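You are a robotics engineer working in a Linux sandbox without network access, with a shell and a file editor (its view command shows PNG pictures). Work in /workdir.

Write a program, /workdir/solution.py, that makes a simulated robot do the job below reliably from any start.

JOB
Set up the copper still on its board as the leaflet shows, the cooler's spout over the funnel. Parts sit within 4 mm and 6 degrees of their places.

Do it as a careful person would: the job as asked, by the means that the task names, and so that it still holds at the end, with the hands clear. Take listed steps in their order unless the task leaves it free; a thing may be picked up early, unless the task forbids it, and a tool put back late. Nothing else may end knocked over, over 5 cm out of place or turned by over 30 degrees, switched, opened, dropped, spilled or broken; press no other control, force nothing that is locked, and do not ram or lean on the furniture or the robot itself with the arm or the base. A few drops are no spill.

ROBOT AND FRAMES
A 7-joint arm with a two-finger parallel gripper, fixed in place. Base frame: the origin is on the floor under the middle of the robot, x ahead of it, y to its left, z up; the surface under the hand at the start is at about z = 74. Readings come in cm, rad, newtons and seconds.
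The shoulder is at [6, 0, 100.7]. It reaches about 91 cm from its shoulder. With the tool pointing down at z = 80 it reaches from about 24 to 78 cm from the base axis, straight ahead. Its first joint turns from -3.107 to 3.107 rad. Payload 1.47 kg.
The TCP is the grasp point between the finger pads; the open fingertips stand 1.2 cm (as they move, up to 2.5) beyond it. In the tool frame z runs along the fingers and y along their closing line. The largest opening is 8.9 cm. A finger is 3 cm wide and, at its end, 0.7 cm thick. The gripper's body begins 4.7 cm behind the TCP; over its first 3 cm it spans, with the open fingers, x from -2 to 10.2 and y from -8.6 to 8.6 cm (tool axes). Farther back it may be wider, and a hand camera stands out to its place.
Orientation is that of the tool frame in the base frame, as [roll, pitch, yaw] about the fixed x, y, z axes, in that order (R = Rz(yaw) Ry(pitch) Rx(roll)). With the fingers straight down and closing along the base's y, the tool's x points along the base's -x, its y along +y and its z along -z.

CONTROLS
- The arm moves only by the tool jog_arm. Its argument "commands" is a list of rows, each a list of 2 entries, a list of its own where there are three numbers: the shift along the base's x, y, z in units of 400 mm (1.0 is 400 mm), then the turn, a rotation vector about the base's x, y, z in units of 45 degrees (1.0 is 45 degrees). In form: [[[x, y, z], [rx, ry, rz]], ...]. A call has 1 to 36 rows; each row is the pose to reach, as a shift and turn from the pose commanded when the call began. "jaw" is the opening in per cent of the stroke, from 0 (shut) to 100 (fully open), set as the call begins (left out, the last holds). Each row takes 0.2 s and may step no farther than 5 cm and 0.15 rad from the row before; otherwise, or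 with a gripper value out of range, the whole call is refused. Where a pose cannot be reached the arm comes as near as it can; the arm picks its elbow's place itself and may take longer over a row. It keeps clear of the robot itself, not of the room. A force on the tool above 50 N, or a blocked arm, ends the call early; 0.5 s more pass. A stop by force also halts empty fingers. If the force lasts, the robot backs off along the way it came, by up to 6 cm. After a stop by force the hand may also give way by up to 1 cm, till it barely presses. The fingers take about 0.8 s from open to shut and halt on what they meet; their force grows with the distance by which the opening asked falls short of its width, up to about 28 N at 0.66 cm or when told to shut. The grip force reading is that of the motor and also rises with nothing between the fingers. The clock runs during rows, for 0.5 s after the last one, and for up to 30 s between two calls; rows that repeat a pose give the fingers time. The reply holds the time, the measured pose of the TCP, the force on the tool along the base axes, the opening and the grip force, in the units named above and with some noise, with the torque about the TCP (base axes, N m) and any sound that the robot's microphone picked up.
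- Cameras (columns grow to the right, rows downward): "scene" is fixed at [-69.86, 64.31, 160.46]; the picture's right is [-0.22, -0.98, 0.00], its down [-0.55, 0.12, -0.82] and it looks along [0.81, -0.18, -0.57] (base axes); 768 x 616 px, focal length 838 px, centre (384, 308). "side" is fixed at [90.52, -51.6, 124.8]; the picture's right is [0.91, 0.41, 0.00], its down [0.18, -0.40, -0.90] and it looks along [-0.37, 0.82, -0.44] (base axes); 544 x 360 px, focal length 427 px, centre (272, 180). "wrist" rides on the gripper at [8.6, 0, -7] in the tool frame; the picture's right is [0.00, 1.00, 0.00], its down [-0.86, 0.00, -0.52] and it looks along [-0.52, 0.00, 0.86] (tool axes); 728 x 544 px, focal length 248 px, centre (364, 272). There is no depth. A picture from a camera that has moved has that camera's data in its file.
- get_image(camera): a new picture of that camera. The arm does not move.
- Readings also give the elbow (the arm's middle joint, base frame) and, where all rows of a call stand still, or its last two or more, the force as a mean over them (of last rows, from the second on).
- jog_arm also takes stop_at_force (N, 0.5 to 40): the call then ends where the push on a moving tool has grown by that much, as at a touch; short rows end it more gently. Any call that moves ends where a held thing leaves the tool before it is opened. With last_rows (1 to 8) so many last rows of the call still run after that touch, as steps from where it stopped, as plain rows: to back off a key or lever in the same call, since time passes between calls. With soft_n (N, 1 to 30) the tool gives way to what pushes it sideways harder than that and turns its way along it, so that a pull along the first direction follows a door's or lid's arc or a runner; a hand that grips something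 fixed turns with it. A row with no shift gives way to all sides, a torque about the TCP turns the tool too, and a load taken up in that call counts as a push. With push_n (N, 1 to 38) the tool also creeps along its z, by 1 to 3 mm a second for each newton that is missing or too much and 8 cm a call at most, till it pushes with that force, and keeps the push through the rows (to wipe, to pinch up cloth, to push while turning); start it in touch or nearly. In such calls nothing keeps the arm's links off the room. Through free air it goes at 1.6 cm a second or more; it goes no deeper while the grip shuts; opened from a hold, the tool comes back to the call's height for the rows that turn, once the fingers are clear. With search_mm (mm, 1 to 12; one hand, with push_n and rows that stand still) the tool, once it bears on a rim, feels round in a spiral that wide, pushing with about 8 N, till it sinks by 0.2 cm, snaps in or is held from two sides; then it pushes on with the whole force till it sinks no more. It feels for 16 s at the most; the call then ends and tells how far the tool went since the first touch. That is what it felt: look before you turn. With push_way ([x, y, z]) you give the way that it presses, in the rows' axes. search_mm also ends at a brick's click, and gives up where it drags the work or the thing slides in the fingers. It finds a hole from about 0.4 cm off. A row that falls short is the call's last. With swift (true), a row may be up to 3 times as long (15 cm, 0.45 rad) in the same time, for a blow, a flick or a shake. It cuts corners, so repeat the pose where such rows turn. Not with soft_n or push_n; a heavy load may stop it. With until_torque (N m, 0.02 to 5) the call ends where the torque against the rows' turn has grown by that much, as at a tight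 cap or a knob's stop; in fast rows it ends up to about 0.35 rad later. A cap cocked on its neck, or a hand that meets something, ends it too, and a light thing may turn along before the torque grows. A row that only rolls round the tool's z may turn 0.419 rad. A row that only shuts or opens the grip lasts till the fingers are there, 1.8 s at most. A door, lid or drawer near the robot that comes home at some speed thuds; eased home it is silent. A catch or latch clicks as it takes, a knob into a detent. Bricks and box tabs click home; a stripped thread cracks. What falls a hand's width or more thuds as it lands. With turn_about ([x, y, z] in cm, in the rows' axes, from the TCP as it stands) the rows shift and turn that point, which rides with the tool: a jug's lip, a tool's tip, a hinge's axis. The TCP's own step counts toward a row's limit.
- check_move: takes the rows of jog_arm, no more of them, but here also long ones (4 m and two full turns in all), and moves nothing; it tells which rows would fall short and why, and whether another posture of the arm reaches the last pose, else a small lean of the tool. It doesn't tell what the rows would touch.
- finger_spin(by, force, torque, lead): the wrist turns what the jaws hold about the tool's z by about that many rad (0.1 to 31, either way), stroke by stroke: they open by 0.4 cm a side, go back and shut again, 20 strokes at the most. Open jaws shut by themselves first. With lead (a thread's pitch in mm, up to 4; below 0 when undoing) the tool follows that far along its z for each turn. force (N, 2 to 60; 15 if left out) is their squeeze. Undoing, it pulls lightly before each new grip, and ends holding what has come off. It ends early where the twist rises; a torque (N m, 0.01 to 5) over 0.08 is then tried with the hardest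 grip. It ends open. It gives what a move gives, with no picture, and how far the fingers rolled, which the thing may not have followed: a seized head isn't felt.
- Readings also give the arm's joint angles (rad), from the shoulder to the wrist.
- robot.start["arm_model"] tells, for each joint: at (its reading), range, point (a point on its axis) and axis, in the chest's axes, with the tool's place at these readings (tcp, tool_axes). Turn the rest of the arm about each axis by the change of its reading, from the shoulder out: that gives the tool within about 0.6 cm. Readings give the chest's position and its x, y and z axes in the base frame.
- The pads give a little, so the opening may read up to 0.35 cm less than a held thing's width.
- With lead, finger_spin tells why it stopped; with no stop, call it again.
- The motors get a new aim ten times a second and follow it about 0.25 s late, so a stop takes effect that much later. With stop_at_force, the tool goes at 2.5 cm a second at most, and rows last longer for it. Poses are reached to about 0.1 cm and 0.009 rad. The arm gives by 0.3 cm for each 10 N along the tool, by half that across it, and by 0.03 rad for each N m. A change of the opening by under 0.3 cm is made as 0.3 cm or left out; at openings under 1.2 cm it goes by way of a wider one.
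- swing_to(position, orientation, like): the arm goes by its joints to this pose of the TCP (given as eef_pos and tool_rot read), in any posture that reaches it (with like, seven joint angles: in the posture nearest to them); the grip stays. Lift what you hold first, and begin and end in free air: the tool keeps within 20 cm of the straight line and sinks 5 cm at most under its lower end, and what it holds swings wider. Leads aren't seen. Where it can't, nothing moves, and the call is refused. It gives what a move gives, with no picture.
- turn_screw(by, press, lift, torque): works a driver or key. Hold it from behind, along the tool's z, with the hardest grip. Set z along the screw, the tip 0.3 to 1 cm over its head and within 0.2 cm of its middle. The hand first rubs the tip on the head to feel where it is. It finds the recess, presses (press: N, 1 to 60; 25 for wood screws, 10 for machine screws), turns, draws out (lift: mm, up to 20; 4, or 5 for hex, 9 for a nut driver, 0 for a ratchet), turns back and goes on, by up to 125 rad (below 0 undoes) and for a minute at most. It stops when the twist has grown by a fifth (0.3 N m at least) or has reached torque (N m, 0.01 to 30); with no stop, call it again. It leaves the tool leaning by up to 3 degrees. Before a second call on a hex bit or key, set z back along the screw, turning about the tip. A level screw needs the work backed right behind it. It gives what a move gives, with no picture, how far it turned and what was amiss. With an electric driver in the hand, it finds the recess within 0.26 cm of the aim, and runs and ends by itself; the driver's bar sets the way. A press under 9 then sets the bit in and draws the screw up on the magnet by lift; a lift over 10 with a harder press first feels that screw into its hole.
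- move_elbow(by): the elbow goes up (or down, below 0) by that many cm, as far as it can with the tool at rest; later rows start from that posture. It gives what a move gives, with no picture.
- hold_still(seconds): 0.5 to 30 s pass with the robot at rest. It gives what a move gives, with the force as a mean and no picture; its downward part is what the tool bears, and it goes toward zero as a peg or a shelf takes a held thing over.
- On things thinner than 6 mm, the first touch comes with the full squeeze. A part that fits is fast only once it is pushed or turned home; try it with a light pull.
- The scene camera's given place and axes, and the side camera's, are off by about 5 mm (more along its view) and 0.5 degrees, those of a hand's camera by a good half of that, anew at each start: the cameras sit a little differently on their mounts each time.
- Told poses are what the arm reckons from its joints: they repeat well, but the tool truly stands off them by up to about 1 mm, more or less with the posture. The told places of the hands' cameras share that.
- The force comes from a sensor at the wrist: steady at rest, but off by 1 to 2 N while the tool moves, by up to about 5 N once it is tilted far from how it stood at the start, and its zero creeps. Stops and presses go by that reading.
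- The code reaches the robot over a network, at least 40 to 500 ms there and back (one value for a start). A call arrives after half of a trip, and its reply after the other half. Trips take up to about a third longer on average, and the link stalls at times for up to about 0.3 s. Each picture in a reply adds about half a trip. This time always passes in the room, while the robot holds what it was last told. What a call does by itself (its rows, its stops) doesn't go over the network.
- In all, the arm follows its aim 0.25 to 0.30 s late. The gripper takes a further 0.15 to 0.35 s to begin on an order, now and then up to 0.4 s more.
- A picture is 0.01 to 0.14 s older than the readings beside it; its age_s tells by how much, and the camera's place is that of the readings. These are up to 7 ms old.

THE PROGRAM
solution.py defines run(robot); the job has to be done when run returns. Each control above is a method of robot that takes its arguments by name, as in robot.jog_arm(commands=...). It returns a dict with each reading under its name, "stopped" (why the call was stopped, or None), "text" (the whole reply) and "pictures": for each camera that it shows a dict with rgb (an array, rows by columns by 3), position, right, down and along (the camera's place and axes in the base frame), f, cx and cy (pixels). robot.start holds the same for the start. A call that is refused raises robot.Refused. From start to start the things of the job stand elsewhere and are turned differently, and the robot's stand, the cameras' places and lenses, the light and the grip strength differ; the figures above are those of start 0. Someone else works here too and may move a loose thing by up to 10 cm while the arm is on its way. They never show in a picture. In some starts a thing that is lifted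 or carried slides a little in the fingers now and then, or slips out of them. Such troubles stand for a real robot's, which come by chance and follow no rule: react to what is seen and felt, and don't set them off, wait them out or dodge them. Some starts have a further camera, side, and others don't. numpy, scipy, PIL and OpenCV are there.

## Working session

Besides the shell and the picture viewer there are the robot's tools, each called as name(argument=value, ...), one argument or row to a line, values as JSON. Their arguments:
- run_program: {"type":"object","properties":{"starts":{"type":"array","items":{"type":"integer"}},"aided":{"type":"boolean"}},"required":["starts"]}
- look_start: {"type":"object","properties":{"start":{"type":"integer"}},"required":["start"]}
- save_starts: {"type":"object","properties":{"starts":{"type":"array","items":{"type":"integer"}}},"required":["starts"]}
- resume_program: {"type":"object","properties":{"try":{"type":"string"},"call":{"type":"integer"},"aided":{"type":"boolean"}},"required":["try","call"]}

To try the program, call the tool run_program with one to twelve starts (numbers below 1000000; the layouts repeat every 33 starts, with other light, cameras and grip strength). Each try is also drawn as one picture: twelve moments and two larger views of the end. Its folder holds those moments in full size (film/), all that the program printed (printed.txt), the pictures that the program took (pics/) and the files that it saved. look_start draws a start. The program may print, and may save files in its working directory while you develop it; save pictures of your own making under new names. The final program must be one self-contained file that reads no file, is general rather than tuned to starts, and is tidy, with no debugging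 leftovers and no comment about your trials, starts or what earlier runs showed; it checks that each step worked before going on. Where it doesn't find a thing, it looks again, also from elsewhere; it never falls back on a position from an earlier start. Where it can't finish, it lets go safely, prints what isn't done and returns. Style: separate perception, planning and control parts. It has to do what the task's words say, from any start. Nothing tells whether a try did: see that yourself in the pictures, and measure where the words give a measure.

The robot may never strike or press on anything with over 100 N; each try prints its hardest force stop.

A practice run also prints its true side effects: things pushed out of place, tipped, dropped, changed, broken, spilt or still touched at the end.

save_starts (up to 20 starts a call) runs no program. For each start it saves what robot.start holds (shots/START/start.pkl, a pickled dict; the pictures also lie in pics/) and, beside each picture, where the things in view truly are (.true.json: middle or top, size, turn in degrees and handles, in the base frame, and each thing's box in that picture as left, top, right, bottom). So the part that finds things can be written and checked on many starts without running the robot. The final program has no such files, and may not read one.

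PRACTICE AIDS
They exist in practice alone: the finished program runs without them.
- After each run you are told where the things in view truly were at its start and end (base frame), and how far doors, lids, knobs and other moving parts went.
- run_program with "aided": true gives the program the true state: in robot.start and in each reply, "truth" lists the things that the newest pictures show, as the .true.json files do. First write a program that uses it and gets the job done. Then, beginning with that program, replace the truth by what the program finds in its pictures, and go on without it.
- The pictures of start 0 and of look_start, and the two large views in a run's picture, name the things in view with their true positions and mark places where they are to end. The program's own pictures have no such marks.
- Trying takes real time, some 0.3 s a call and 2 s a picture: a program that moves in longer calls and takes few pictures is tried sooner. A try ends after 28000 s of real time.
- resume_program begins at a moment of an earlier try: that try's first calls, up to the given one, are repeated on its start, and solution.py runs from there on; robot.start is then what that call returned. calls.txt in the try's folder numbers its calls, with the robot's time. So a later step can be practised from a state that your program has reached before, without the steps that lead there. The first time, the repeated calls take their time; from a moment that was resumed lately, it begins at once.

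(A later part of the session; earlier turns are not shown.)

```bash
cd /workdir; cat src/d_see.py
```

```text
# ======================================================================================
# Perception
# ======================================================================================

ORIENTATIONS = 8


class Mount:
    """How a camera truly sits, as a correction in its own axes to where it is said to be."""

    def __init__(self, nominal=None):
        self.nominal = nominal
        self.error = np.zeros(6)

    def matrix(self):
        return pose(self.error[:3], rot_of(self.error[3:]))


def camera_pose(raw):
    return pose(raw['position'], Rotation.from_matrix(np.c_[raw['right'], raw['down'], raw['along']]).as_matrix())


class Picture:
    """One camera picture. `tool` and `opening` are given for the camera on the hand."""

    def __init__(self, raw, mount, tool=None, opening=None):
        self.rgb = np.asarray(raw['rgb'], np.uint8)
        self.told = camera_pose(raw) if tool is None else tool @ mount.nominal
        self.focal = float(raw['f'])
        self.centre = np.array([raw['cx'], raw['cy']]) - 0.5
        self.mount, self.tool, self.opening = mount, tool, opening
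        self.smooth = cv2.GaussianBlur(self.rgb.astype(np.float32), (0, 0), 0.7)
        self.board = np.zeros(self.rgb.shape[:2], np.uint8)
        self.mask_hand()
        self._gradients(self.smooth)

    @property
    def frame(self):
        return self.told @ self.mount.matrix()

    @property
    def eye(self):
        return self.frame[:3, 3]

    def project(self, points):
        local = apply(inverse(self.frame), points)
        return self.centre + self.focal * local[..., :2] / np.maximum(local[..., 2:], 0.5)

    def flow(self, points):
        """Pixels moved per cm that each point moves, as (point, picture axis, room axis)."""
        frame = self.frame
        local = apply(inverse(frame), points)
        depth = np.maximum(local[:, 2], 0.5)[:, None, None]
        return self.focal / depth * (frame[:3, :2].T - local[:, :2, None] / depth * frame[:3, 2])

    def pixels(self, uv):
        """Flat indices of the pixels at uv; what lies outside gets a pixel of the unusable border."""
        rows, cols = self.usable.shape
        return (np.clip(uv[..., 1] + 0.5, 0, rows - 1).astype(np.int32) * cols
                + np.clip(uv[..., 0] + 0.5, 0, cols - 1).astype(np.int32))

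    def shows(self, points):
        return self.usable.ravel()[self.pixels(self.project(points))] > 0

    def mask_hand(self):
        """Marks the pixels that show the room, as the mount is now known."""
        self.usable, self._cache = np.zeros(self.rgb.shape[:2], np.uint8), {}
        self.usable[3:-3, 3:-3] = 1
        if self.tool is not None:
            hand = np.zeros_like(self.usable)
            body = prism(2.7, [(-5.3, -4.6), (5.3, -4.6), (5.3, -7.5), (-5.3, -7.5)])
            for corners in finger_solids(self.opening) + [body]:
                uv = np.round(self.project(apply(self.tool, corners))).astype(np.int32)
                cv2.fillConvexPoly(hand, cv2.convexHull(uv), 1)
            self.usable[cv2.dilate(hand, np.ones((9, 9), np.uint8)) > 0] = 0

    def leaving_out(self, things):
        """The picture without the pixels that show these things; of the board, only its rings and edges go."""
        rest = copy(self)
        rest.usable = self.usable.copy()
        for name, frame in things.items():
            points = apply(frame, SHAPES[name].skin(0.6)[0])
            if name == 'board':
                rest.board = cv2.fillConvexPoly(0 * self.usable, np.int32(outline_of(self.project(points))), 1)
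                points = apply(frame, SHAPES[name].outline(apply(inverse(frame), self.eye), 0.3)[0])
            points = points[self.shows(points)]
            radii = (2.0 if name == 'leaflet' else 0.5) * self.focal / apply(inverse(self.frame), points)[:, 2]
            for (u, v), radius in zip(self.project(points), radii):
                cv2.circle(rest.usable, (round(u), round(v)), round(float(np.clip(radius, 1, 30))), 0, -1)
        return rest

    def for_brass(self):
        """The picture with edges that follow the rim of a yellow patch more than the glints on it."""
        if 'brass' not in self._cache:
            other, logs = copy(self), np.log(self.smooth + 12)
            other._cache = {'colours': self._likenesses(), 'brass': other}
            other._gradients(100 * np.dstack([logs.mean(2), 1.8 * np.tanh(logs @ np.float32([1, 1, -2]))]))
            self._cache['brass'] = other
        return self._cache['brass']

    def _gradients(self, channels):
        gx, gy = (cv2.Sobel(channels, -1, *d, ksize=3) / 8 for d in ((1, 0), (0, 1)))
        self.tensor = np.dstack([(gx * gx).sum(2), (gx * gy).sum(2), (gy * gy).sum(2)])
        energy = np.sqrt(self.tensor[::3, ::3, 0] + self.tensor[::3, ::3, 2])
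        self.grain = max(float(np.percentile(energy[self.usable[::3, ::3] > 0], 30)), 0.7)

    def edge_strength(self, tensor, normal):
        """From 0 to 1: how clearly the gradients show an edge with this normal."""
        nx, ny = normal[..., 0], normal[..., 1]
        across = tensor[..., 0] * nx * nx + 2 * tensor[..., 1] * nx * ny + tensor[..., 2] * ny * ny
        along = tensor[..., 0] + tensor[..., 2] - across
        clear = np.sqrt(np.maximum(across, 0)) - 1.5 * np.sqrt(np.maximum(along, 0)) - 0.3 * self.grain
        clear = np.maximum(clear, 0)
        return clear / (clear + 2.5 * self.grain)

    def _likenesses(self):
        if 'colours' not in self._cache:
            logs = np.log(self.smooth.reshape(-1, 3) + 6)
            features = logs @ np.float32([[1, 0, 1 / 3], [-1, -1, 1 / 3], [0, 1, 1 / 3]])
            sample = features[::7][self.usable.ravel()[::7] > 0]
            grey = sample[np.abs(sample[:, :2]).max(1) < 0.22]
            features -= np.median(grey if len(grey) else sample, axis=0)
            near = {}
            for shade, (mean, width) in COLOURS.items():
                name = shade.split()[-1]
                fit = np.exp(-0.5 * (((features - np.float32(mean)) / np.float32(width)) ** 2).sum(1))
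                near[name] = np.maximum(near.get(name, 0), fit)
            rival = {name: 0.03 + 0.8 * near['bench'] * (name != 'bench') for name in near}
            self._cache['colours'] = {name: (254 * value / (value + rival[name]) - 127).astype(np.int8) for name, value in near.items()}
        return self._cache['colours']

    def likeness(self, colour):
        """For each pixel, from -127 to 127: how much it looks like this colour and unlike the bench.

        The colour 'ground' is that of the board where the board is known to be, and else that of the bench.
        """
        if colour == 'ground':
            return np.where(self.board.ravel(), self.likeness('wood'), self.likeness('bench'))
        return self._likenesses()[colour]

    def edge_maps(self, slack):
        """Edge strength for each orientation, widened by `slack` pixels."""
        if ('edges', slack) not in self._cache:
            maps = []
            for a in np.arange(ORIENTATIONS) * np.pi / ORIENTATIONS:
                strength = self.edge_strength(self.tensor, np.array([np.cos(a), np.sin(a)], np.float32))
                strength = (255 * strength * self.usable).astype(np.uint8)
                if slack:
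                    disc = cv2.getStructuringElement(cv2.MORPH_ELLIPSE, (2 * slack + 1,) * 2)
                    strength = cv2.blur(cv2.dilate(strength, disc), (3, 3))
                maps.append(strength.ravel())
            self._cache['edges', slack] = np.array(maps)
        return self._cache['edges', slack]


def in_sight(picture, points, blockers):
    keep = picture.shows(points)
    for other, frame in blockers:
        back = inverse(frame)
        keep[keep] = ~other.hides(apply(back, points[keep]), apply(back, picture.eye))
    return keep


def colour_scores(shape, frame, pictures, options, blockers=()):
    """For each of the poses near `frame`, from -1 to 1: how well the pictures show the thing's colours there."""
    values = [np.zeros((len(options), 5))]
    for picture in pictures:
        points, colours = shape.faces(apply(inverse(frame), picture.eye), shape.grain)
        keep = in_sight(picture, apply(frame, points), blockers)
        pixels = picture.pixels(picture.project(apply_each(options, points)))
        values += [picture.likeness(colour)[pixels[:, keep & (colours == colour)]] for colour in set(colours)]
    return np.hstack(values).mean(1) / 127


def colour_match(shape, frame, pictures, blockers=()):
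    return float(colour_scores(shape, frame, pictures, frame[None], blockers)[0])


def bareness(shape, frame, pictures):
    """From -1 to 1: how much the pixels close round a thing look like bare bench."""
    values = [np.full(10, 64)]
    for picture in pictures:
        hull = along_outline(outline_of(picture.project(apply(frame, shape.skin(shape.grain)[0]))), 3.0)
        pixels = picture.pixels(hull + 5 * unit(hull - hull.mean(0)))
        values.append(picture.likeness('bench')[pixels[picture.usable.ravel()[pixels] > 0]])
    return float(np.concatenate(values).mean() / 127)


def edge_points(picture, shape, frame, blockers, pixels_apart):
    """A thing's edge points that the picture shows and their tangents, in the thing's own frame."""
    distance = np.linalg.norm(apply(frame, shape.middle) - picture.eye)
    spacing = max(pixels_apart * distance / picture.focal, shape.size / 40)
    points, tangents = shape.outline(apply(inverse(frame), picture.eye), spacing)
    keep = in_sight(picture, apply(frame, points), blockers)
    return points[keep], tangents[keep]


def visible_edges(picture, shape, frame, blockers=(), pixels_apart=3.0):
    """A thing's edge points that the picture shows, with their normals in the picture."""
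    points, tangents = edge_points(picture, shape, frame, blockers, pixels_apart)
    points = apply(frame, points)
    along = unit(np.einsum('nij,nj->ni', picture.flow(points), tangents @ frame[:3, :3].T))
    return points, along[:, ::-1] * [1, -1]


def match_edges(picture, points, normals, reach):
    """For each point, the offset in pixels to the likeliest edge along its normal, and its strength."""
    if not len(points):
        return np.zeros(0), np.zeros(0)
    run = np.arange(-reach - 0.5, reach + 0.6, 0.5)
    uv = (picture.project(points)[:, None] + run[None, :, None] * normals[:, None]).astype(np.float32)
    tensor = cv2.remap(picture.tensor, uv[..., 0], uv[..., 1], cv2.INTER_CUBIC)
    nx, ny = normals[:, :1], normals[:, 1:]
    slope = np.sqrt(np.maximum(tensor[..., 0] * nx * nx + 2 * tensor[..., 1] * nx * ny + tensor[..., 2] * ny * ny, 0))
    strength = picture.edge_strength(tensor, normals[:, None])[:, 1:-1]
    peak = (slope[:, 1:-1] >= slope[:, 2:]) & (slope[:, 1:-1] > slope[:, :-2])
    best = np.argmax(strength * peak * np.exp(-(run[1:-1] / reach) ** 2), axis=1)
    rows = np.arange(len(points))
    before, at, after = (slope[rows, best + k] for k in range(3))
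    fraction = np.clip((after - before) / np.maximum(2 * (2 * at - before - after), 1e-6), -0.5, 0.5)
    return run[best + 1] + 0.5 * fraction, (strength * peak)[rows, best]


@dataclass
class Sighting:
    """A fitted pose. `support` is the share of the visible edges that were found where they belong."""
    frame: np.ndarray = None
    support: float = 0.0
    count: int = 0
    doubt: np.ndarray = None
    colour: float = 0.0

    @property
    def score(self):
        return self.support + 0.3 * self.colour


def edge_terms(picture, shape, frame, blockers, reach, pixels_apart=3.0):
    """Matched edge points, their pull (pixels per cm), their offsets and their weights."""
    points, normals = visible_edges(picture, shape, frame, blockers, pixels_apart)
    offsets, strength = match_edges(picture, points, normals, reach)
    pull = np.einsum('ni,nij->nj', normals, picture.flow(points))
    return points, pull, offsets, strength


def robust_step(jacobian, offsets, strength, reach, stiffness, moved, rounds):
    """The change that best explains the offsets, with little heed to stray ones; and its normal matrix."""
    step = np.zeros(len(stiffness))
    for _ in range(rounds):
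        weighted = jacobian.T * (strength ** 2 / (1 + ((offsets - jacobian @ step) / (0.3 * reach)) ** 2))
        normal = weighted @ jacobian + np.diag(stiffness)
        step = np.linalg.solve(normal, weighted @ offsets - stiffness * moved)
    return step, normal


def refine(shape, frame, pictures, freedom, blockers=(), axes=np.eye(3), pivot=None, reaches=(4, 3, 2, 1.5)):
    """Fits a pose to the edges in the pictures.

    `freedom` tells how far it may shift along the axes and turn about them; `pivot` is a point of the shape.
    """
    freedom = np.maximum(np.asarray(freedom, float), 1e-5)
    pivot = apply(frame, shape.middle if pivot is None else pivot)
    moved = np.zeros(6)
    for reach in reaches:
        terms = [edge_terms(picture, shape, frame, blockers, reach) for picture in pictures]
        points, pull, offsets, strength = (np.concatenate(t) for t in zip(*terms))
        jacobian = np.c_[pull @ axes, np.cross(points - pivot, pull) @ axes]
        step, normal = robust_step(jacobian, offsets, strength, reach, freedom ** -2.0, moved, 6)
        moved += step
        frame = shifted(turned(frame, rot_of(axes @ step[3:]), pivot), axes @ step[:3])
        pivot = pivot + axes @ step[:3]
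    found = (strength > 0.3) & (np.abs(offsets - jacobian @ step) < 1.0)
    return Sighting(frame, float(found.sum() / max(len(found), 20)), len(found), np.sqrt(np.diag(np.linalg.inv(normal))))


def edge_scores(shape, frame, pictures, options, blockers=(), slack=0):
    """For each of the poses near `frame`, the mean edge strength under the thing's outline."""
    total, count = np.zeros(len(options)), 10
    for picture in pictures:
        points, tangents = edge_points(picture, shape, frame, blockers, 3.0 + slack)
        uv = picture.project(apply_each(options, points))
        along = picture.project(apply_each(options, points + 0.1 * tangents)) - uv
        bins = np.round(np.arctan2(-along[..., 0], along[..., 1]) * ORIENTATIONS / np.pi).astype(int) % ORIENTATIONS
        total += picture.edge_maps(slack)[bins, picture.pixels(uv)].sum(1) / 255
        count += len(points)
    return total / count


def best_apart(places, scores, count, apart):
    """The indices of the best scores whose places lie apart from each other."""
    scores, chosen = np.array(scores, float), []
    while len(chosen) < count and np.isfinite(scores).any():
        chosen.append(int(np.argmax(scores)))
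        scores[np.linalg.norm(places - places[chosen[-1]], axis=1) < apart] = -np.inf
    return chosen


def track(shape, frame, pictures, options, freedom, blockers=(), **more):
    """The best fit of a thing that may have moved from `frame` to any of the poses `options`."""
    scores = edge_scores(shape, frame, pictures, options, blockers, slack=2)
    fits = [refine(shape, frame, pictures, freedom, blockers, **more)]
    marks = shape.marks(options)
    for index in best_apart(marks, scores, 2, 0.4):
        if all(np.linalg.norm(marks[index] - shape.marks(fit.frame)) > 0.2 for fit in fits):
            fits.append(refine(shape, options[index], pictures, freedom, blockers, **more))
    return max(fits, key=lambda fit: fit.support + 0.03 * (fit is fits[0]))


def swivel(shape, frame, pictures, reach, blockers=()):
    """The turn of a nearly round thing about its own axis at which its legs or spout fit the pictures best."""
    body, limbs = shape.body_and_limbs
    turns = poses(np.zeros((17, 3)), [rot_z(a) for a in np.linspace(-0.14, 0.14, 17)])
    best = (0, frame)
    for angle in steps(reach, 0.28):
        base = frame @ pose(rotation=rot_z(angle))
        scores = sum(edge_scores(limbs, base, pictures, base @ turns, [*blockers, (body, frame)], slack) for slack in (0, 2))
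        scores += 0.5 * colour_match(limbs, base @ turns[np.argmax(scores)], pictures, [(body, frame)])
        best = max(best, (scores.max(), base @ turns[np.argmax(scores)]), key=lambda option: option[0])
    return best[1]


def best_views(pictures, shape, frame, count=4):
    """The pictures that show the most of a thing, made ready for the glints on brass that lies on its side."""
    points, _, colours = shape.skin(2 * shape.grain)
    points = apply(frame, points)
    best = sorted(pictures, key=lambda picture: -picture.shows(points).mean() / np.linalg.norm(picture.eye - frame[:3, 3]))[:count]
    glinting = is_tipped(frame) and (colours == 'brass').mean() > 0.7
    return [picture.for_brass() for picture in best] if glinting else best


def calibrate(things, pictures, mount, reaches=(7, 6, 5, 4, 3, 2, 1.5)):
    """Fits the camera's mount and the places of the standing things together; returns the places."""
    names = [name for name in things if lean_of(things[name]) < 0.05]
    views = {name: best_views(pictures, SHAPES[name], things[name], 8 if name == 'board' else 5) for name in names}
    things = dict(things)
    stiffness = np.r_[[0.5 ** -2] * 3, [0.008 ** -2] * 3, np.ones(3 * len(names))]
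    for reach in reaches:
        rows, offsets, strength = [], [], []
        for index, name in enumerate(names):
            frame = things[name]
            for picture in views[name]:
                points, pull, offset, clear = edge_terms(picture, SHAPES[name], frame, blockers_of(things, name), reach, 4.0)
                axes, row = picture.frame[:3, :3], np.zeros((len(points), len(stiffness)))
                row[:, :6] = np.c_[-pull @ axes, -np.cross(points - picture.eye, pull) @ axes]
                row[:, 6 + 3 * index:9 + 3 * index] = np.c_[pull[:, :2], np.cross(points - frame[:3, 3], pull)[:, 2] * has_yaw(name)]
                rows.append(row)
                offsets.append(offset)
                strength.append(clear * (0.3 if name == 'leaflet' else 1))
        moved = np.r_[mount.error, np.zeros(3 * len(names))]
        step = robust_step(np.vstack(rows), np.concatenate(offsets), np.concatenate(strength), reach, stiffness, moved, 8)[0]
        mount.error = mount.error + step[:6]
        for name, (x, y, yaw) in zip(names, step[6:].reshape(-1, 3)):
            things[name] = shifted(turned(things[name], rot_z(yaw), things[name][:3, 3]), [x, y, 0])
    return things


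def without(things, *names):
    return {name: frame for name, frame in things.items() if name not in names}


def blockers_of(things, name, frame=None):
    """The things that may hide a part of this one: the near ones, and those that stand high."""
    place = (things[name] if frame is None else frame)[:3, 3]
    return [(SHAPES[other], at) for other, at in without(things, name, 'leaflet').items()
            if at[2, 3] > BENCH + 5 or np.linalg.norm(at[:2, 3] - place[:2]) < SHAPES[name].size + SHAPES[other].size + 12]
```

```bash
cd /workdir; cat src/e_find.py
```

```text
SURE = 0.68
LIKELY = 0.47
GONE = 0.33
SWIVELS = {'stand': np.pi / 4, 'bucket': np.pi}
SEARCH_ORDER = (('board', 'leaflet', 'pedestal', 'dish'), ('pot', 'bucket', 'stand', 'cradle', 'pipe'),
                ('helmet', 'coil', 'column', 'burner', 'basket', 'flask', 'rack', 'funnel', 'thermometer', 'wick'))


class Overview:
    """The colours in several pictures, laid over a square of the bench, in which things are sought."""

    def __init__(self, pictures, middle, reach, cell=0.5):
        self.pictures, self.cell = pictures, cell
        side = steps(reach, cell)
        self.form = (len(side), len(side))
        self.places = grid(side + middle[0], side + middle[1], [BENCH])
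        self.unexplained = pictures
        self._pixels, self._layers = {}, {}

    def leaving_out(self, things):
        """The overview without the pixels that show these things."""
        rest = copy(self)
        rest.unexplained, rest._layers = [picture.leaving_out(things) for picture in self.unexplained], {}
        return rest

    def _samples(self, colour, height):
        """For each picture and each cell at this height: the likeness to the colour, and whether it is shown."""
        if height not in self._pixels:
            self._pixels[height] = [picture.pixels(picture.project(self.places + height * UP)) for picture in self.pictures]
        pairs = list(zip(self.unexplained, self._pixels[height]))
        return (np.float32([picture.likeness(colour)[at] for picture, at in pairs]) / 127,
                np.float32([picture.usable.ravel()[at] for picture, at in pairs]))

    def layer(self, colour, height):
        """How much each cell at this height has the colour, over all the pictures that show it."""
        if (colour, height) not in self._layers:
            likeness, shown = self._samples(colour, height)
            self._layers[colour, height] = ((likeness * shown).sum(0) / (shown.sum(0) + 1.0)).reshape(self.form)
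        return self._layers[colour, height]

    def clear_layer(self, colour, floor):
        """How much each cell looks like bare bench or board, or at least unlike the colour, in its barest picture."""
        if ('clear', colour, floor) not in self._layers:
            bare, shown = self._samples('ground' if floor > 1 else 'bench', floor)
            clear = np.maximum(bare, -0.7 * self._samples(colour, floor)[0] - 0.1)
            self._layers['clear', colour, floor] = (np.where(shown, clear, -1).max(0) * shown.any(0)).reshape(self.form)
        return self._layers['clear', colour, floor]

    def _mean_over(self, layers, offsets):
        """For each cell, the mean of the layers at these offsets from it."""
        total = np.zeros(self.form, np.float32)
        rows, cols = self.form
        for layer, (i, j) in zip(layers, np.round(offsets[:, :2] / self.cell).astype(int)):
            if abs(i) < rows and abs(j) < cols:
                total[max(-i, 0):rows - max(i, 0), max(-j, 0):cols - max(j, 0)] += \
                    layer[max(i, 0):rows + min(i, 0), max(j, 0):cols + min(j, 0)]
        return total.ravel() / len(offsets)

    def scores(self, shape, rest, floor):
        """How well the colours fit a thing that rests like this, with its middle over each cell and bare floor round it."""
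        points, normals, colours = shape.skin(shape.grain)
        outer = (normals @ rest[2, :3] > -0.3) & (points @ rest[2, :3] < 12)
        outer[outer] = ~shape.hides((points + 0.1 * normals)[outer], apply(inverse(rest), 200 * UP), 0.3)
        points = apply(rest, points) - apply(rest, shape.middle) * [1, 1, 0]
        heights = np.round((points[outer, 2] + floor) / 0.7) * 0.7
        inside = self._mean_over([self.layer(*key) for key in zip(colours[outer], heights)], points[outer])
        if floor > 1:
            inside -= 0.7 * self._mean_over([self.layer('ground', height) for height in heights], points[outer])
        foot = outline_of((points[points[:, 2] < 8, None] + circle(1.0, 0, 8)).reshape(-1, 3))
        halo = along_outline(foot, shape.grain)
        names, counts = np.unique(colours[outer], return_counts=True)
        return inside + 0.5 * self._mean_over([self.clear_layer(names[counts.argmax()], floor)] * len(halo), halo)

    def bench_outline(self):
        """The outline of all that looks like bare bench."""
        grey = np.uint8((self.layer('bench', 0) > 0.25) & (np.linalg.norm(self.places[:, :2], axis=1) > 27).reshape(self.form))
        grey = cv2.morphologyEx(grey, cv2.MORPH_OPEN, np.ones((round(3 / self.cell),) * 2, np.uint8))
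        labels = cv2.connectedComponents(cv2.dilate(grey, np.ones((round(12 / self.cell),) * 2, np.uint8)))[1].ravel()
        largest = 1 + np.argmax(np.bincount(labels, minlength=2)[1:])
        return outline_of(self.places[(labels == largest) & (grey.ravel() > 0)])

    def spots(self, shape, rests, floors, count):
        """The likeliest spots, each with its score and with the poses there, the likeliest first.

        `floors` is the height of what a thing would rest on in each cell, or NaN.
        """
        scores = np.full((len(rests), len(floors)), -np.inf, np.float32)
        for floor in np.unique(floors[np.isfinite(floors)]):
            for row, rest in zip(scores, rests):
                row[floors == floor] = self.scores(shape, rest, floor)[floors == floor]
        for index in best_apart(self.places, scores.max(0), count, 1.5 + 0.5 * shape.size):
            near = np.flatnonzero(np.linalg.norm(self.places - self.places[index], axis=1) < 1.6)
            cells, best = near[scores[:, near].argmax(1)], scores[:, near].max(1)
            yield best.max(), [shifted(rests[k], self.places[cells[k]] + floors[cells[k]] * UP - apply(rests[k], shape.middle) * [1, 1, 0])
                               for k in np.argsort(-best) if best[k] > best.max() - 0.45 / np.sqrt(shape.size)]


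def all_yaws(name, rests):
    """The rests at as many turns about the vertical as it takes to tell them apart."""
    turned_rests = []
    for rest in rests:
        on_end = abs(rest[2, 2]) > 0.99
        count = 1 if on_end and (name in SWIVELS or not has_yaw(name)) else max(5 * SHAPES[name].size, 16)
        turned_rests += [pose(rotation=rot_z(a)) @ rest for a in 2 * np.pi * spread(count)]
    return turned_rests


def over(name, things, places):
    """For each place, whether it lies over the board or the rack."""
    if name not in things:
        return np.zeros(len(places), bool)
    return SHAPES[name].distance(apply(inverse(things[name]), places) * [1, 1, 0] + 0.5 * UP) < 0


def in_range(places, beyond):
    distance = np.linalg.norm(places[:, :2] - SHOULDER[:2], axis=1)
    return (distance > 14) & (distance < 91 + beyond)


class Watch:
    """Keeps track of where the things are.

    `field` outlines what looks like the bench, `bench` the part of it that is known to bear things.
    `placed` names the parts that have been seen in their seats, `dim` those that show poorly there.
    """

    def __init__(self, tool, raw):
        self.mount = Mount(inverse(tool) @ camera_pose(raw))
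        self.things, self.certainty, self.last_seen = {}, {}, {}
        self.field = self.bench = None
        self.placed, self.dim = set(), set()

    def board_bearing(self, scene):
        """Roughly where the board lies, as seen from the shoulder."""
        overview = Overview([Picture(scene, Mount())], SHOULDER, 95, 1.0)
        floors = np.where(in_range(overview.places, 0), 0, np.nan)
        _, frames = next(overview.spots(SHAPES['board'], all_yaws('board', [np.eye(4)])[::2], floors, 1))
        return heading(frames[0][:3, 3] - SHOULDER)

    def fit(self, name, frame, pictures, reach=1.2, trust=0.0):
        """Fits a thing near this pose, resting as the pose has it; legs and a spout are sought anew in several pictures only."""
        shape, blockers = SHAPES[name], blockers_of(self.things, name, frame)
        pictures = best_views(pictures, shape, frame)
        tipped = 0.08 * (0.05 < lean_of(frame) < 3.1)
        freedom = [0.3, 0.3, 0.02 + tipped, tipped, tipped, 0.1 * (has_yaw(name) or tipped > 0)]
        sighting = track(shape, frame, pictures, shifted(frame, grid(*[steps(reach, reach / 7)] * 2, [0])), freedom, blockers)
        if name == 'pipe' and len(pictures) == 1 and not tipped:
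            near = refine(shape, frame, pictures, [0, 0.3, 0, 0, 0, 0.1], blockers, frame[:3, :3])
            sighting = near if near.support + 0.2 > sighting.support else sighting
        elif trust:
            near = refine(shape, frame, pictures, freedom, blockers, reaches=(1.5, 1.5))
            sighting = near if near.support + trust > sighting.support else sighting
        if name in SWIVELS and len(pictures) > 1:
            sighting = refine(shape, swivel(shape, sighting.frame, pictures, SWIVELS[name], blockers), pictures, freedom, blockers, reaches=(2, 1.5))
            body, limbs = shape.body_and_limbs
            seen = refine(limbs, sighting.frame, pictures, np.zeros(6), [*blockers, (body, sighting.frame)], reaches=(1.5,))
            sighting.support = min(sighting.support, 0.3 + seen.support)
        sighting.colour = colour_match(shape, sighting.frame, pictures, blockers)
        return sighting

    def follow(self, name, pictures, reach=1.2):
        return self.fit(name, self.things[name], pictures, reach)

    def askew(self, name, frame, pictures, pivot, shifts):
        """The best fit of a part that is tilted out of a pose about a pivot, and shifted."""
        shape, blockers = SHAPES[name], blockers_of(self.things, name, frame)
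        tilts = [turned(frame, rot_of([x, y, 0]), pivot) for x, y in grid(steps(0.36, 0.12), steps(0.36, 0.12))]
        pictures = best_views(pictures, shape, frame)
        sighting = track(shape, frame, pictures, np.vstack([shifted(tilted, shifts) for tilted in tilts]),
                         [0.3, 0.3, 0.3, 0.08, 0.08, 0.05 * (has_yaw(name) or is_tipped(frame))], blockers)
        sighting.colour = colour_match(shape, sighting.frame, pictures, blockers)
        return sighting

    def at_seat(self, name, seat, pictures):
        """The best fit of a part that sits in its seat, or askew on the seat's rim."""
        level = self.vouch(name, self.fit(name, seat, pictures, 0.4, 0.08), pictures, True)
        if level.score > SURE:
            return level
        shifts = grid(steps(0.8, 0.4), steps(0.8, 0.4), np.arange(0, 1.7, 0.4))
        askew = self.vouch(name, self.askew(name, seat, pictures, seat[:3, 3], shifts), pictures, True)
        return askew if askew.score > max(level.score + 0.12, LIKELY) else level

    def propped(self, name, frame, pictures):
        """The best fit of a part near this pose that leans on something."""
        shifts = grid(steps(1.6, 0.4), steps(1.6, 0.4), np.arange(-0.4, 1.3, 0.4))
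        leaning = self.askew(name, frame, pictures, apply(frame, SHAPES[name].middle), shifts)
        return self.fit(name, leaning.frame, pictures, 0.4)

    def is_free(self, name, frame):
        """Whether no other thing takes up the room of this one."""
        points = apply(frame, SHAPES[name].skin(1.0)[0])
        return all(SHAPES[other].distance(apply(inverse(place), points)).min() > -0.6
                   for other, place in self.things.items() if other not in (name, 'board', 'rack', 'cradle', 'leaflet'))

    def vouch(self, name, sighting, pictures, seated=False):
        """Takes from a part's sighting the support that it owes to other things; in its seat, to the board's rings."""
        if name not in STEP_OF or (seated and (STEP_OF[name].base != 'board' or 'board' not in self.things)):
            return sighting
        shape, frame = SHAPES[name], sighting.frame
        others = {'board': self.things['board']} if seated else without(self.things, name, 'rack', *['cradle'] * (name == 'pipe'))
        rests = [picture.leaving_out(others) for picture in best_views(pictures, shape, frame)]
        own = refine(shape, frame, rests, np.zeros(6), blockers_of(self.things, name, frame), reaches=(1.5,))
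        sighting.support = min(sighting.support, 0.08 + own.support * min(1, own.count / (0.4 * sighting.count + 1)))
        if over('board', self.things, apply(frame, shape.middle[None]))[0]:
            sighting.colour = 0.2 if name == 'flask' else sighting.colour if seated else min(sighting.colour, 0.2)
        elif is_tipped(frame):
            sighting.colour = min(sighting.colour, 0.2 + bareness(shape, frame, rests))
        return sighting

    def _fits_at(self, name, frames, pictures):
        """Fits the few poses at one spot whose outlines the pictures show best."""
        shape = SHAPES[name]
        reach = max(1.2, 0.13 * shape.size)
        if name == 'leaflet':
            frames = [frame for frame in frames if frame[:3, 1] @ (frame[:3, 3] - SHOULDER) > 0]
        if len(frames) > 3:
            pictures, shifts = best_views(pictures, shape, frames[0]), grid(*[steps(reach, reach / 4)] * 2, [0])
            options = [shifted(frame, shifts) for frame in frames[:64]]
            scores = np.array([edge_scores(shape, frame, pictures, near, slack=1)
                               + (0.3 * colour_scores(shape, frame, pictures, near) if shape.size < 8 else 0)
                               for frame, near in zip(frames, options)])
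            frames = [options[index][scores[index].argmax()] for index in np.argsort(-scores.max(1))]
        return [self.fit(name, frame, pictures, reach) for frame in frames[:3 if shape.size > 4 else 5]]

    def seek(self, name, overview, rests, on_board, leaning):
        """The best sighting of a thing in any of these rests, either on the board or anywhere beside it."""
        shape, places = SHAPES[name], overview.places
        floors = np.where(on_board, 1.55, 0.4 * over('rack', self.things, places))
        floors[(over('board', self.things, places) != on_board) | ~in_range(places, 0.6 * shape.size)
               | (depth_in(self.field, places) < -1)] = np.nan
        best, top = Sighting(), -1
        count = 5 if shape.size > 4 else 14 if len(rests) == 1 else 8
        for rank, (score, frames) in enumerate(overview.spots(shape, all_yaws(name, rests), floors, count)):
            top = max(top, score)
            if score < top - (0.05 if best.score > SURE else 0.3):
                break
            fits = self._fits_at(name, frames, overview.pictures)
            if leaning and rank < 2 and max(fit.score for fit in [best, *fits]) < SURE:
                fits.append(self.propped(name, max(fits, key=lambda fit: fit.score).frame, overview.pictures))
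            for sighting in fits:
                if sighting.score > best.score and self.is_free(name, sighting.frame):
                    best = max(best, self.vouch(name, sighting, overview.pictures), key=lambda each: each.score)
        return best

    def _sight(self, name, overview, ways):
        """The best sighting of a thing where it last stood, or in its first few ways: upright, tipped over, and both on the board."""
        last = self.things.get('cradle') if name == 'pipe' else self.last_seen.get(name)
        best = Sighting()
        if last is not None and apply(last, SHAPES[name].skin(1.0)[0])[:, 2].min() < BENCH + 2.5:
            best = self.vouch(name, self.fit(name, last, overview.pictures, 2.0), overview.pictures)
            best = best if self.is_free(name, best.frame) else Sighting()
        options = [(False, False), (True, False), (False, True), (True, True)][:ways if name in STEP_OF else 1]
        for tipped, on_board in options:
            if (tipped or name != 'pipe') and best.score < SURE + 0.12 * (not tipped and not on_board):
                if tipped and 'rack' in self.things:
                    overview = overview.leaving_out({'rack': self.things['rack']})
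                other = self.seek(name, overview, rests_of(name) if tipped else [pose(0.4 * UP * (name == 'cradle'))], on_board,
                                  ways == 4 and name in STEP_OF)
                best = other if other.score > best.score + 0.04 * tipped else best
        return best

    def find(self, names, pictures, middle, reach, ways):
        """Seeks these things round a place, with all four ways also in their seats, and notes those that it finds."""
        overview = Overview(pictures, middle, reach, 0.5 if min(SHAPES[name].size for name in names) < 5 else 1.0)
        self.forget(*names)
        overview = overview.leaving_out(without(self.things, 'rack'))
        for name in sorted(names, key=lambda name: STEPS.index(STEP_OF[name]) if name in self.placed else -1):
            best = Sighting()
            if ways == 4 and name in STEP_OF and has_seat(STEP_OF[name], self.things):
                best = self.at_seat(name, seat_of(STEP_OF[name], self.things), pictures)
            elsewhere = self._sight(name, overview, ways) if best.score < SURE else Sighting()
            if name in self.placed and max(elsewhere.score - 0.2, GONE + 0.05) < best.score < SURE:
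                self.things[name], self.certainty[name] = best.frame, SURE
                self.dim.add(name)
            elif max(best.score, elsewhere.score) > LIKELY - 0.12 * (ways == 1):
                self.note(name, max(best, elsewhere, key=lambda each: each.score))
            if name in self.things and name not in ('cradle', 'rack'):
                overview = overview.leaving_out({name: self.things[name]})

    def note(self, name, sighting):
        """Keeps a sighting; one of a part that lies is never sure before a close look."""
        self.things[name] = sighting.frame
        self.certainty[name] = min(sighting.score, SURE - 0.01) if is_tipped(sighting.frame) else sighting.score

    @property
    def missing(self):
        return [name for group in SEARCH_ORDER for name in group if name not in self.things]

    def forget(self, *names):
        self.last_seen.update({name: self.things[name] for name in names if name in self.things})
        self.things = without(self.things, *names)

    def find_all(self, pictures, middle):
        """Finds the things, the plainest first, and with them how the camera sits."""
        self.field = Overview(pictures, middle, 75, 1.0).bench_outline()
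        for group in SEARCH_ORDER:
            self.find(group, pictures, middle, 66, 1 + (group is SEARCH_ORDER[-1]))
            if self.things:
                self.things = calibrate(self.things, pictures, self.mount)
                for picture in pictures:
                    picture.mask_hand()
        for name in list(self.things):
            self.note(name, replace(self.follow(name, pictures, 0.3), frame=self.things[name]))
            if self.certainty[name] < LIKELY:
                self.forget(name)
        feet = [apply(frame, SHAPES[name].skin(1.0)[0]) for name, frame in self.things.items() if self.certainty[name] > SURE]
        self.bench = outline_of(np.vstack([middle] + [points[points[:, 2] < BENCH + 1] for points in feet]))

    def check(self, name, pictures):
        """The sighting of a thing where it is thought to be, or None if the pictures show too little of that place."""
        shape, frame, blockers = SHAPES[name], self.things[name], blockers_of(self.things, name)
        clear = []
        for picture in best_views(pictures, shape, frame):
            if picture.shows(apply(frame, shape.skin(2 * shape.grain)[0])).mean() > 0.4:
                outline = apply(frame, shape.outline(apply(inverse(frame), picture.eye), shape.size / 15)[0])
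                if in_sight(picture, outline, blockers).mean() > 0.55:
                    clear.append(picture)
        if not clear:
            return None
        sighting = refine(shape, frame, clear, [0.1, 0.1, 0.02, 0, 0, 0.01 * has_yaw(name)], blockers, reaches=(3, 1.5))
        sighting.colour = colour_match(shape, sighting.frame, clear, blockers)
        return self.vouch(name, sighting, clear, True) if sighting.count >= 25 else None

    def neighbours(self, name):
        """The other parts that stand close to this one."""
        place = self.things[name][:2, 3]
        return [other for other, frame in without(self.things, name).items()
                if other in STEP_OF and np.linalg.norm(frame[:2, 3] - place) < SHAPES[name].size + SHAPES[other].size + 12]

    def gone(self, pictures, names):
        """Those of the things that the pictures show not to be where they were, and that bear no part that still is."""
        sightings = {name: self.check(name, pictures) for name in names}
        gone = [name for name, sighting in sightings.items()
                if sighting and max(sighting.score, sighting.support) < GONE - 0.18 * (name in self.dim)]
        borne = [step for step in STEPS if sightings.get(step.part) and step.part not in gone and misfit(step, self.things) < 2]
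        return [name for name in gone if not any(name in step.bases for step in borne)]

    def in_hand(self, step, picture, grasp):
        """Fits the held part, which may have slid or swung in the fingers since it was grasped.

        One picture hardly tells these apart, so each counts only where it fits clearly better,
        and the more so the farther it takes the part aside or up: a part slides by its weight.
        """
        self.things[step.part] = frame = picture.tool @ inverse(grasp)
        shape, axes = SHAPES[step.part], picture.tool[:3, :3]
        loose = step.grip.pinch or step.part == 'pipe'
        pivot = apply(grasp, [0, 0, fingertip(step.grip.width) - 1.2])
        firm = np.array([0.25, 0.1, 0.05, 0.05 if loose else 0.008, 0.008, 0.04 if loose else 0.008])
        sags, swings = grid(steps(0.04 * loose, 0.02), [0], [0]), grid(steps(0.36 * loose, 0.12), steps(0.36, 0.12), [0])
        offsets, slides = grid(steps(0.6, 0.2), steps(0.2, 0.1), [0]), grid(steps(0.8, 0.2), [0], np.arange(-0.6, 2.1, 0.2))
        rated = []
        for turns, shifts, extra, margin in ((sags, offsets, 0, 0), (sags, slides, [0, 0, 0.3, 0, 0, 0], 0.08),
                                             (swings, slides, [0, 0, 0.3, 0.03 * loose, 0.06, 0], 0.18)):
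            options = np.vstack([shifted(turned(frame, rot_of(axes @ turn), apply(frame, pivot)), shifts @ axes.T) for turn in turns])
            fit = track(shape, frame, [picture], options, firm + extra, axes=axes, pivot=pivot)
            x, y, rise = apply(fit.frame, pivot) - apply(frame, pivot)
            rated.append((fit.support - margin - 0.4 * min(np.hypot(x, y) + max(rise, 0), 0.8), fit))
        return max(rated, key=lambda each: each[0])[1]

    def settle(self, name, picture):
        """Corrects a thing's place by a little, if the picture shows enough of it."""
        freedom = [0.04, 0.04, 0.01, 0, 0, 0.003 * has_yaw(name)]
        fit = refine(SHAPES[name], self.things[name], [picture], freedom, blockers_of(self.things, name))
        if fit.count > 25 and fit.support > 0.45:
            self.things[name] = fit.frame
        return fit
```

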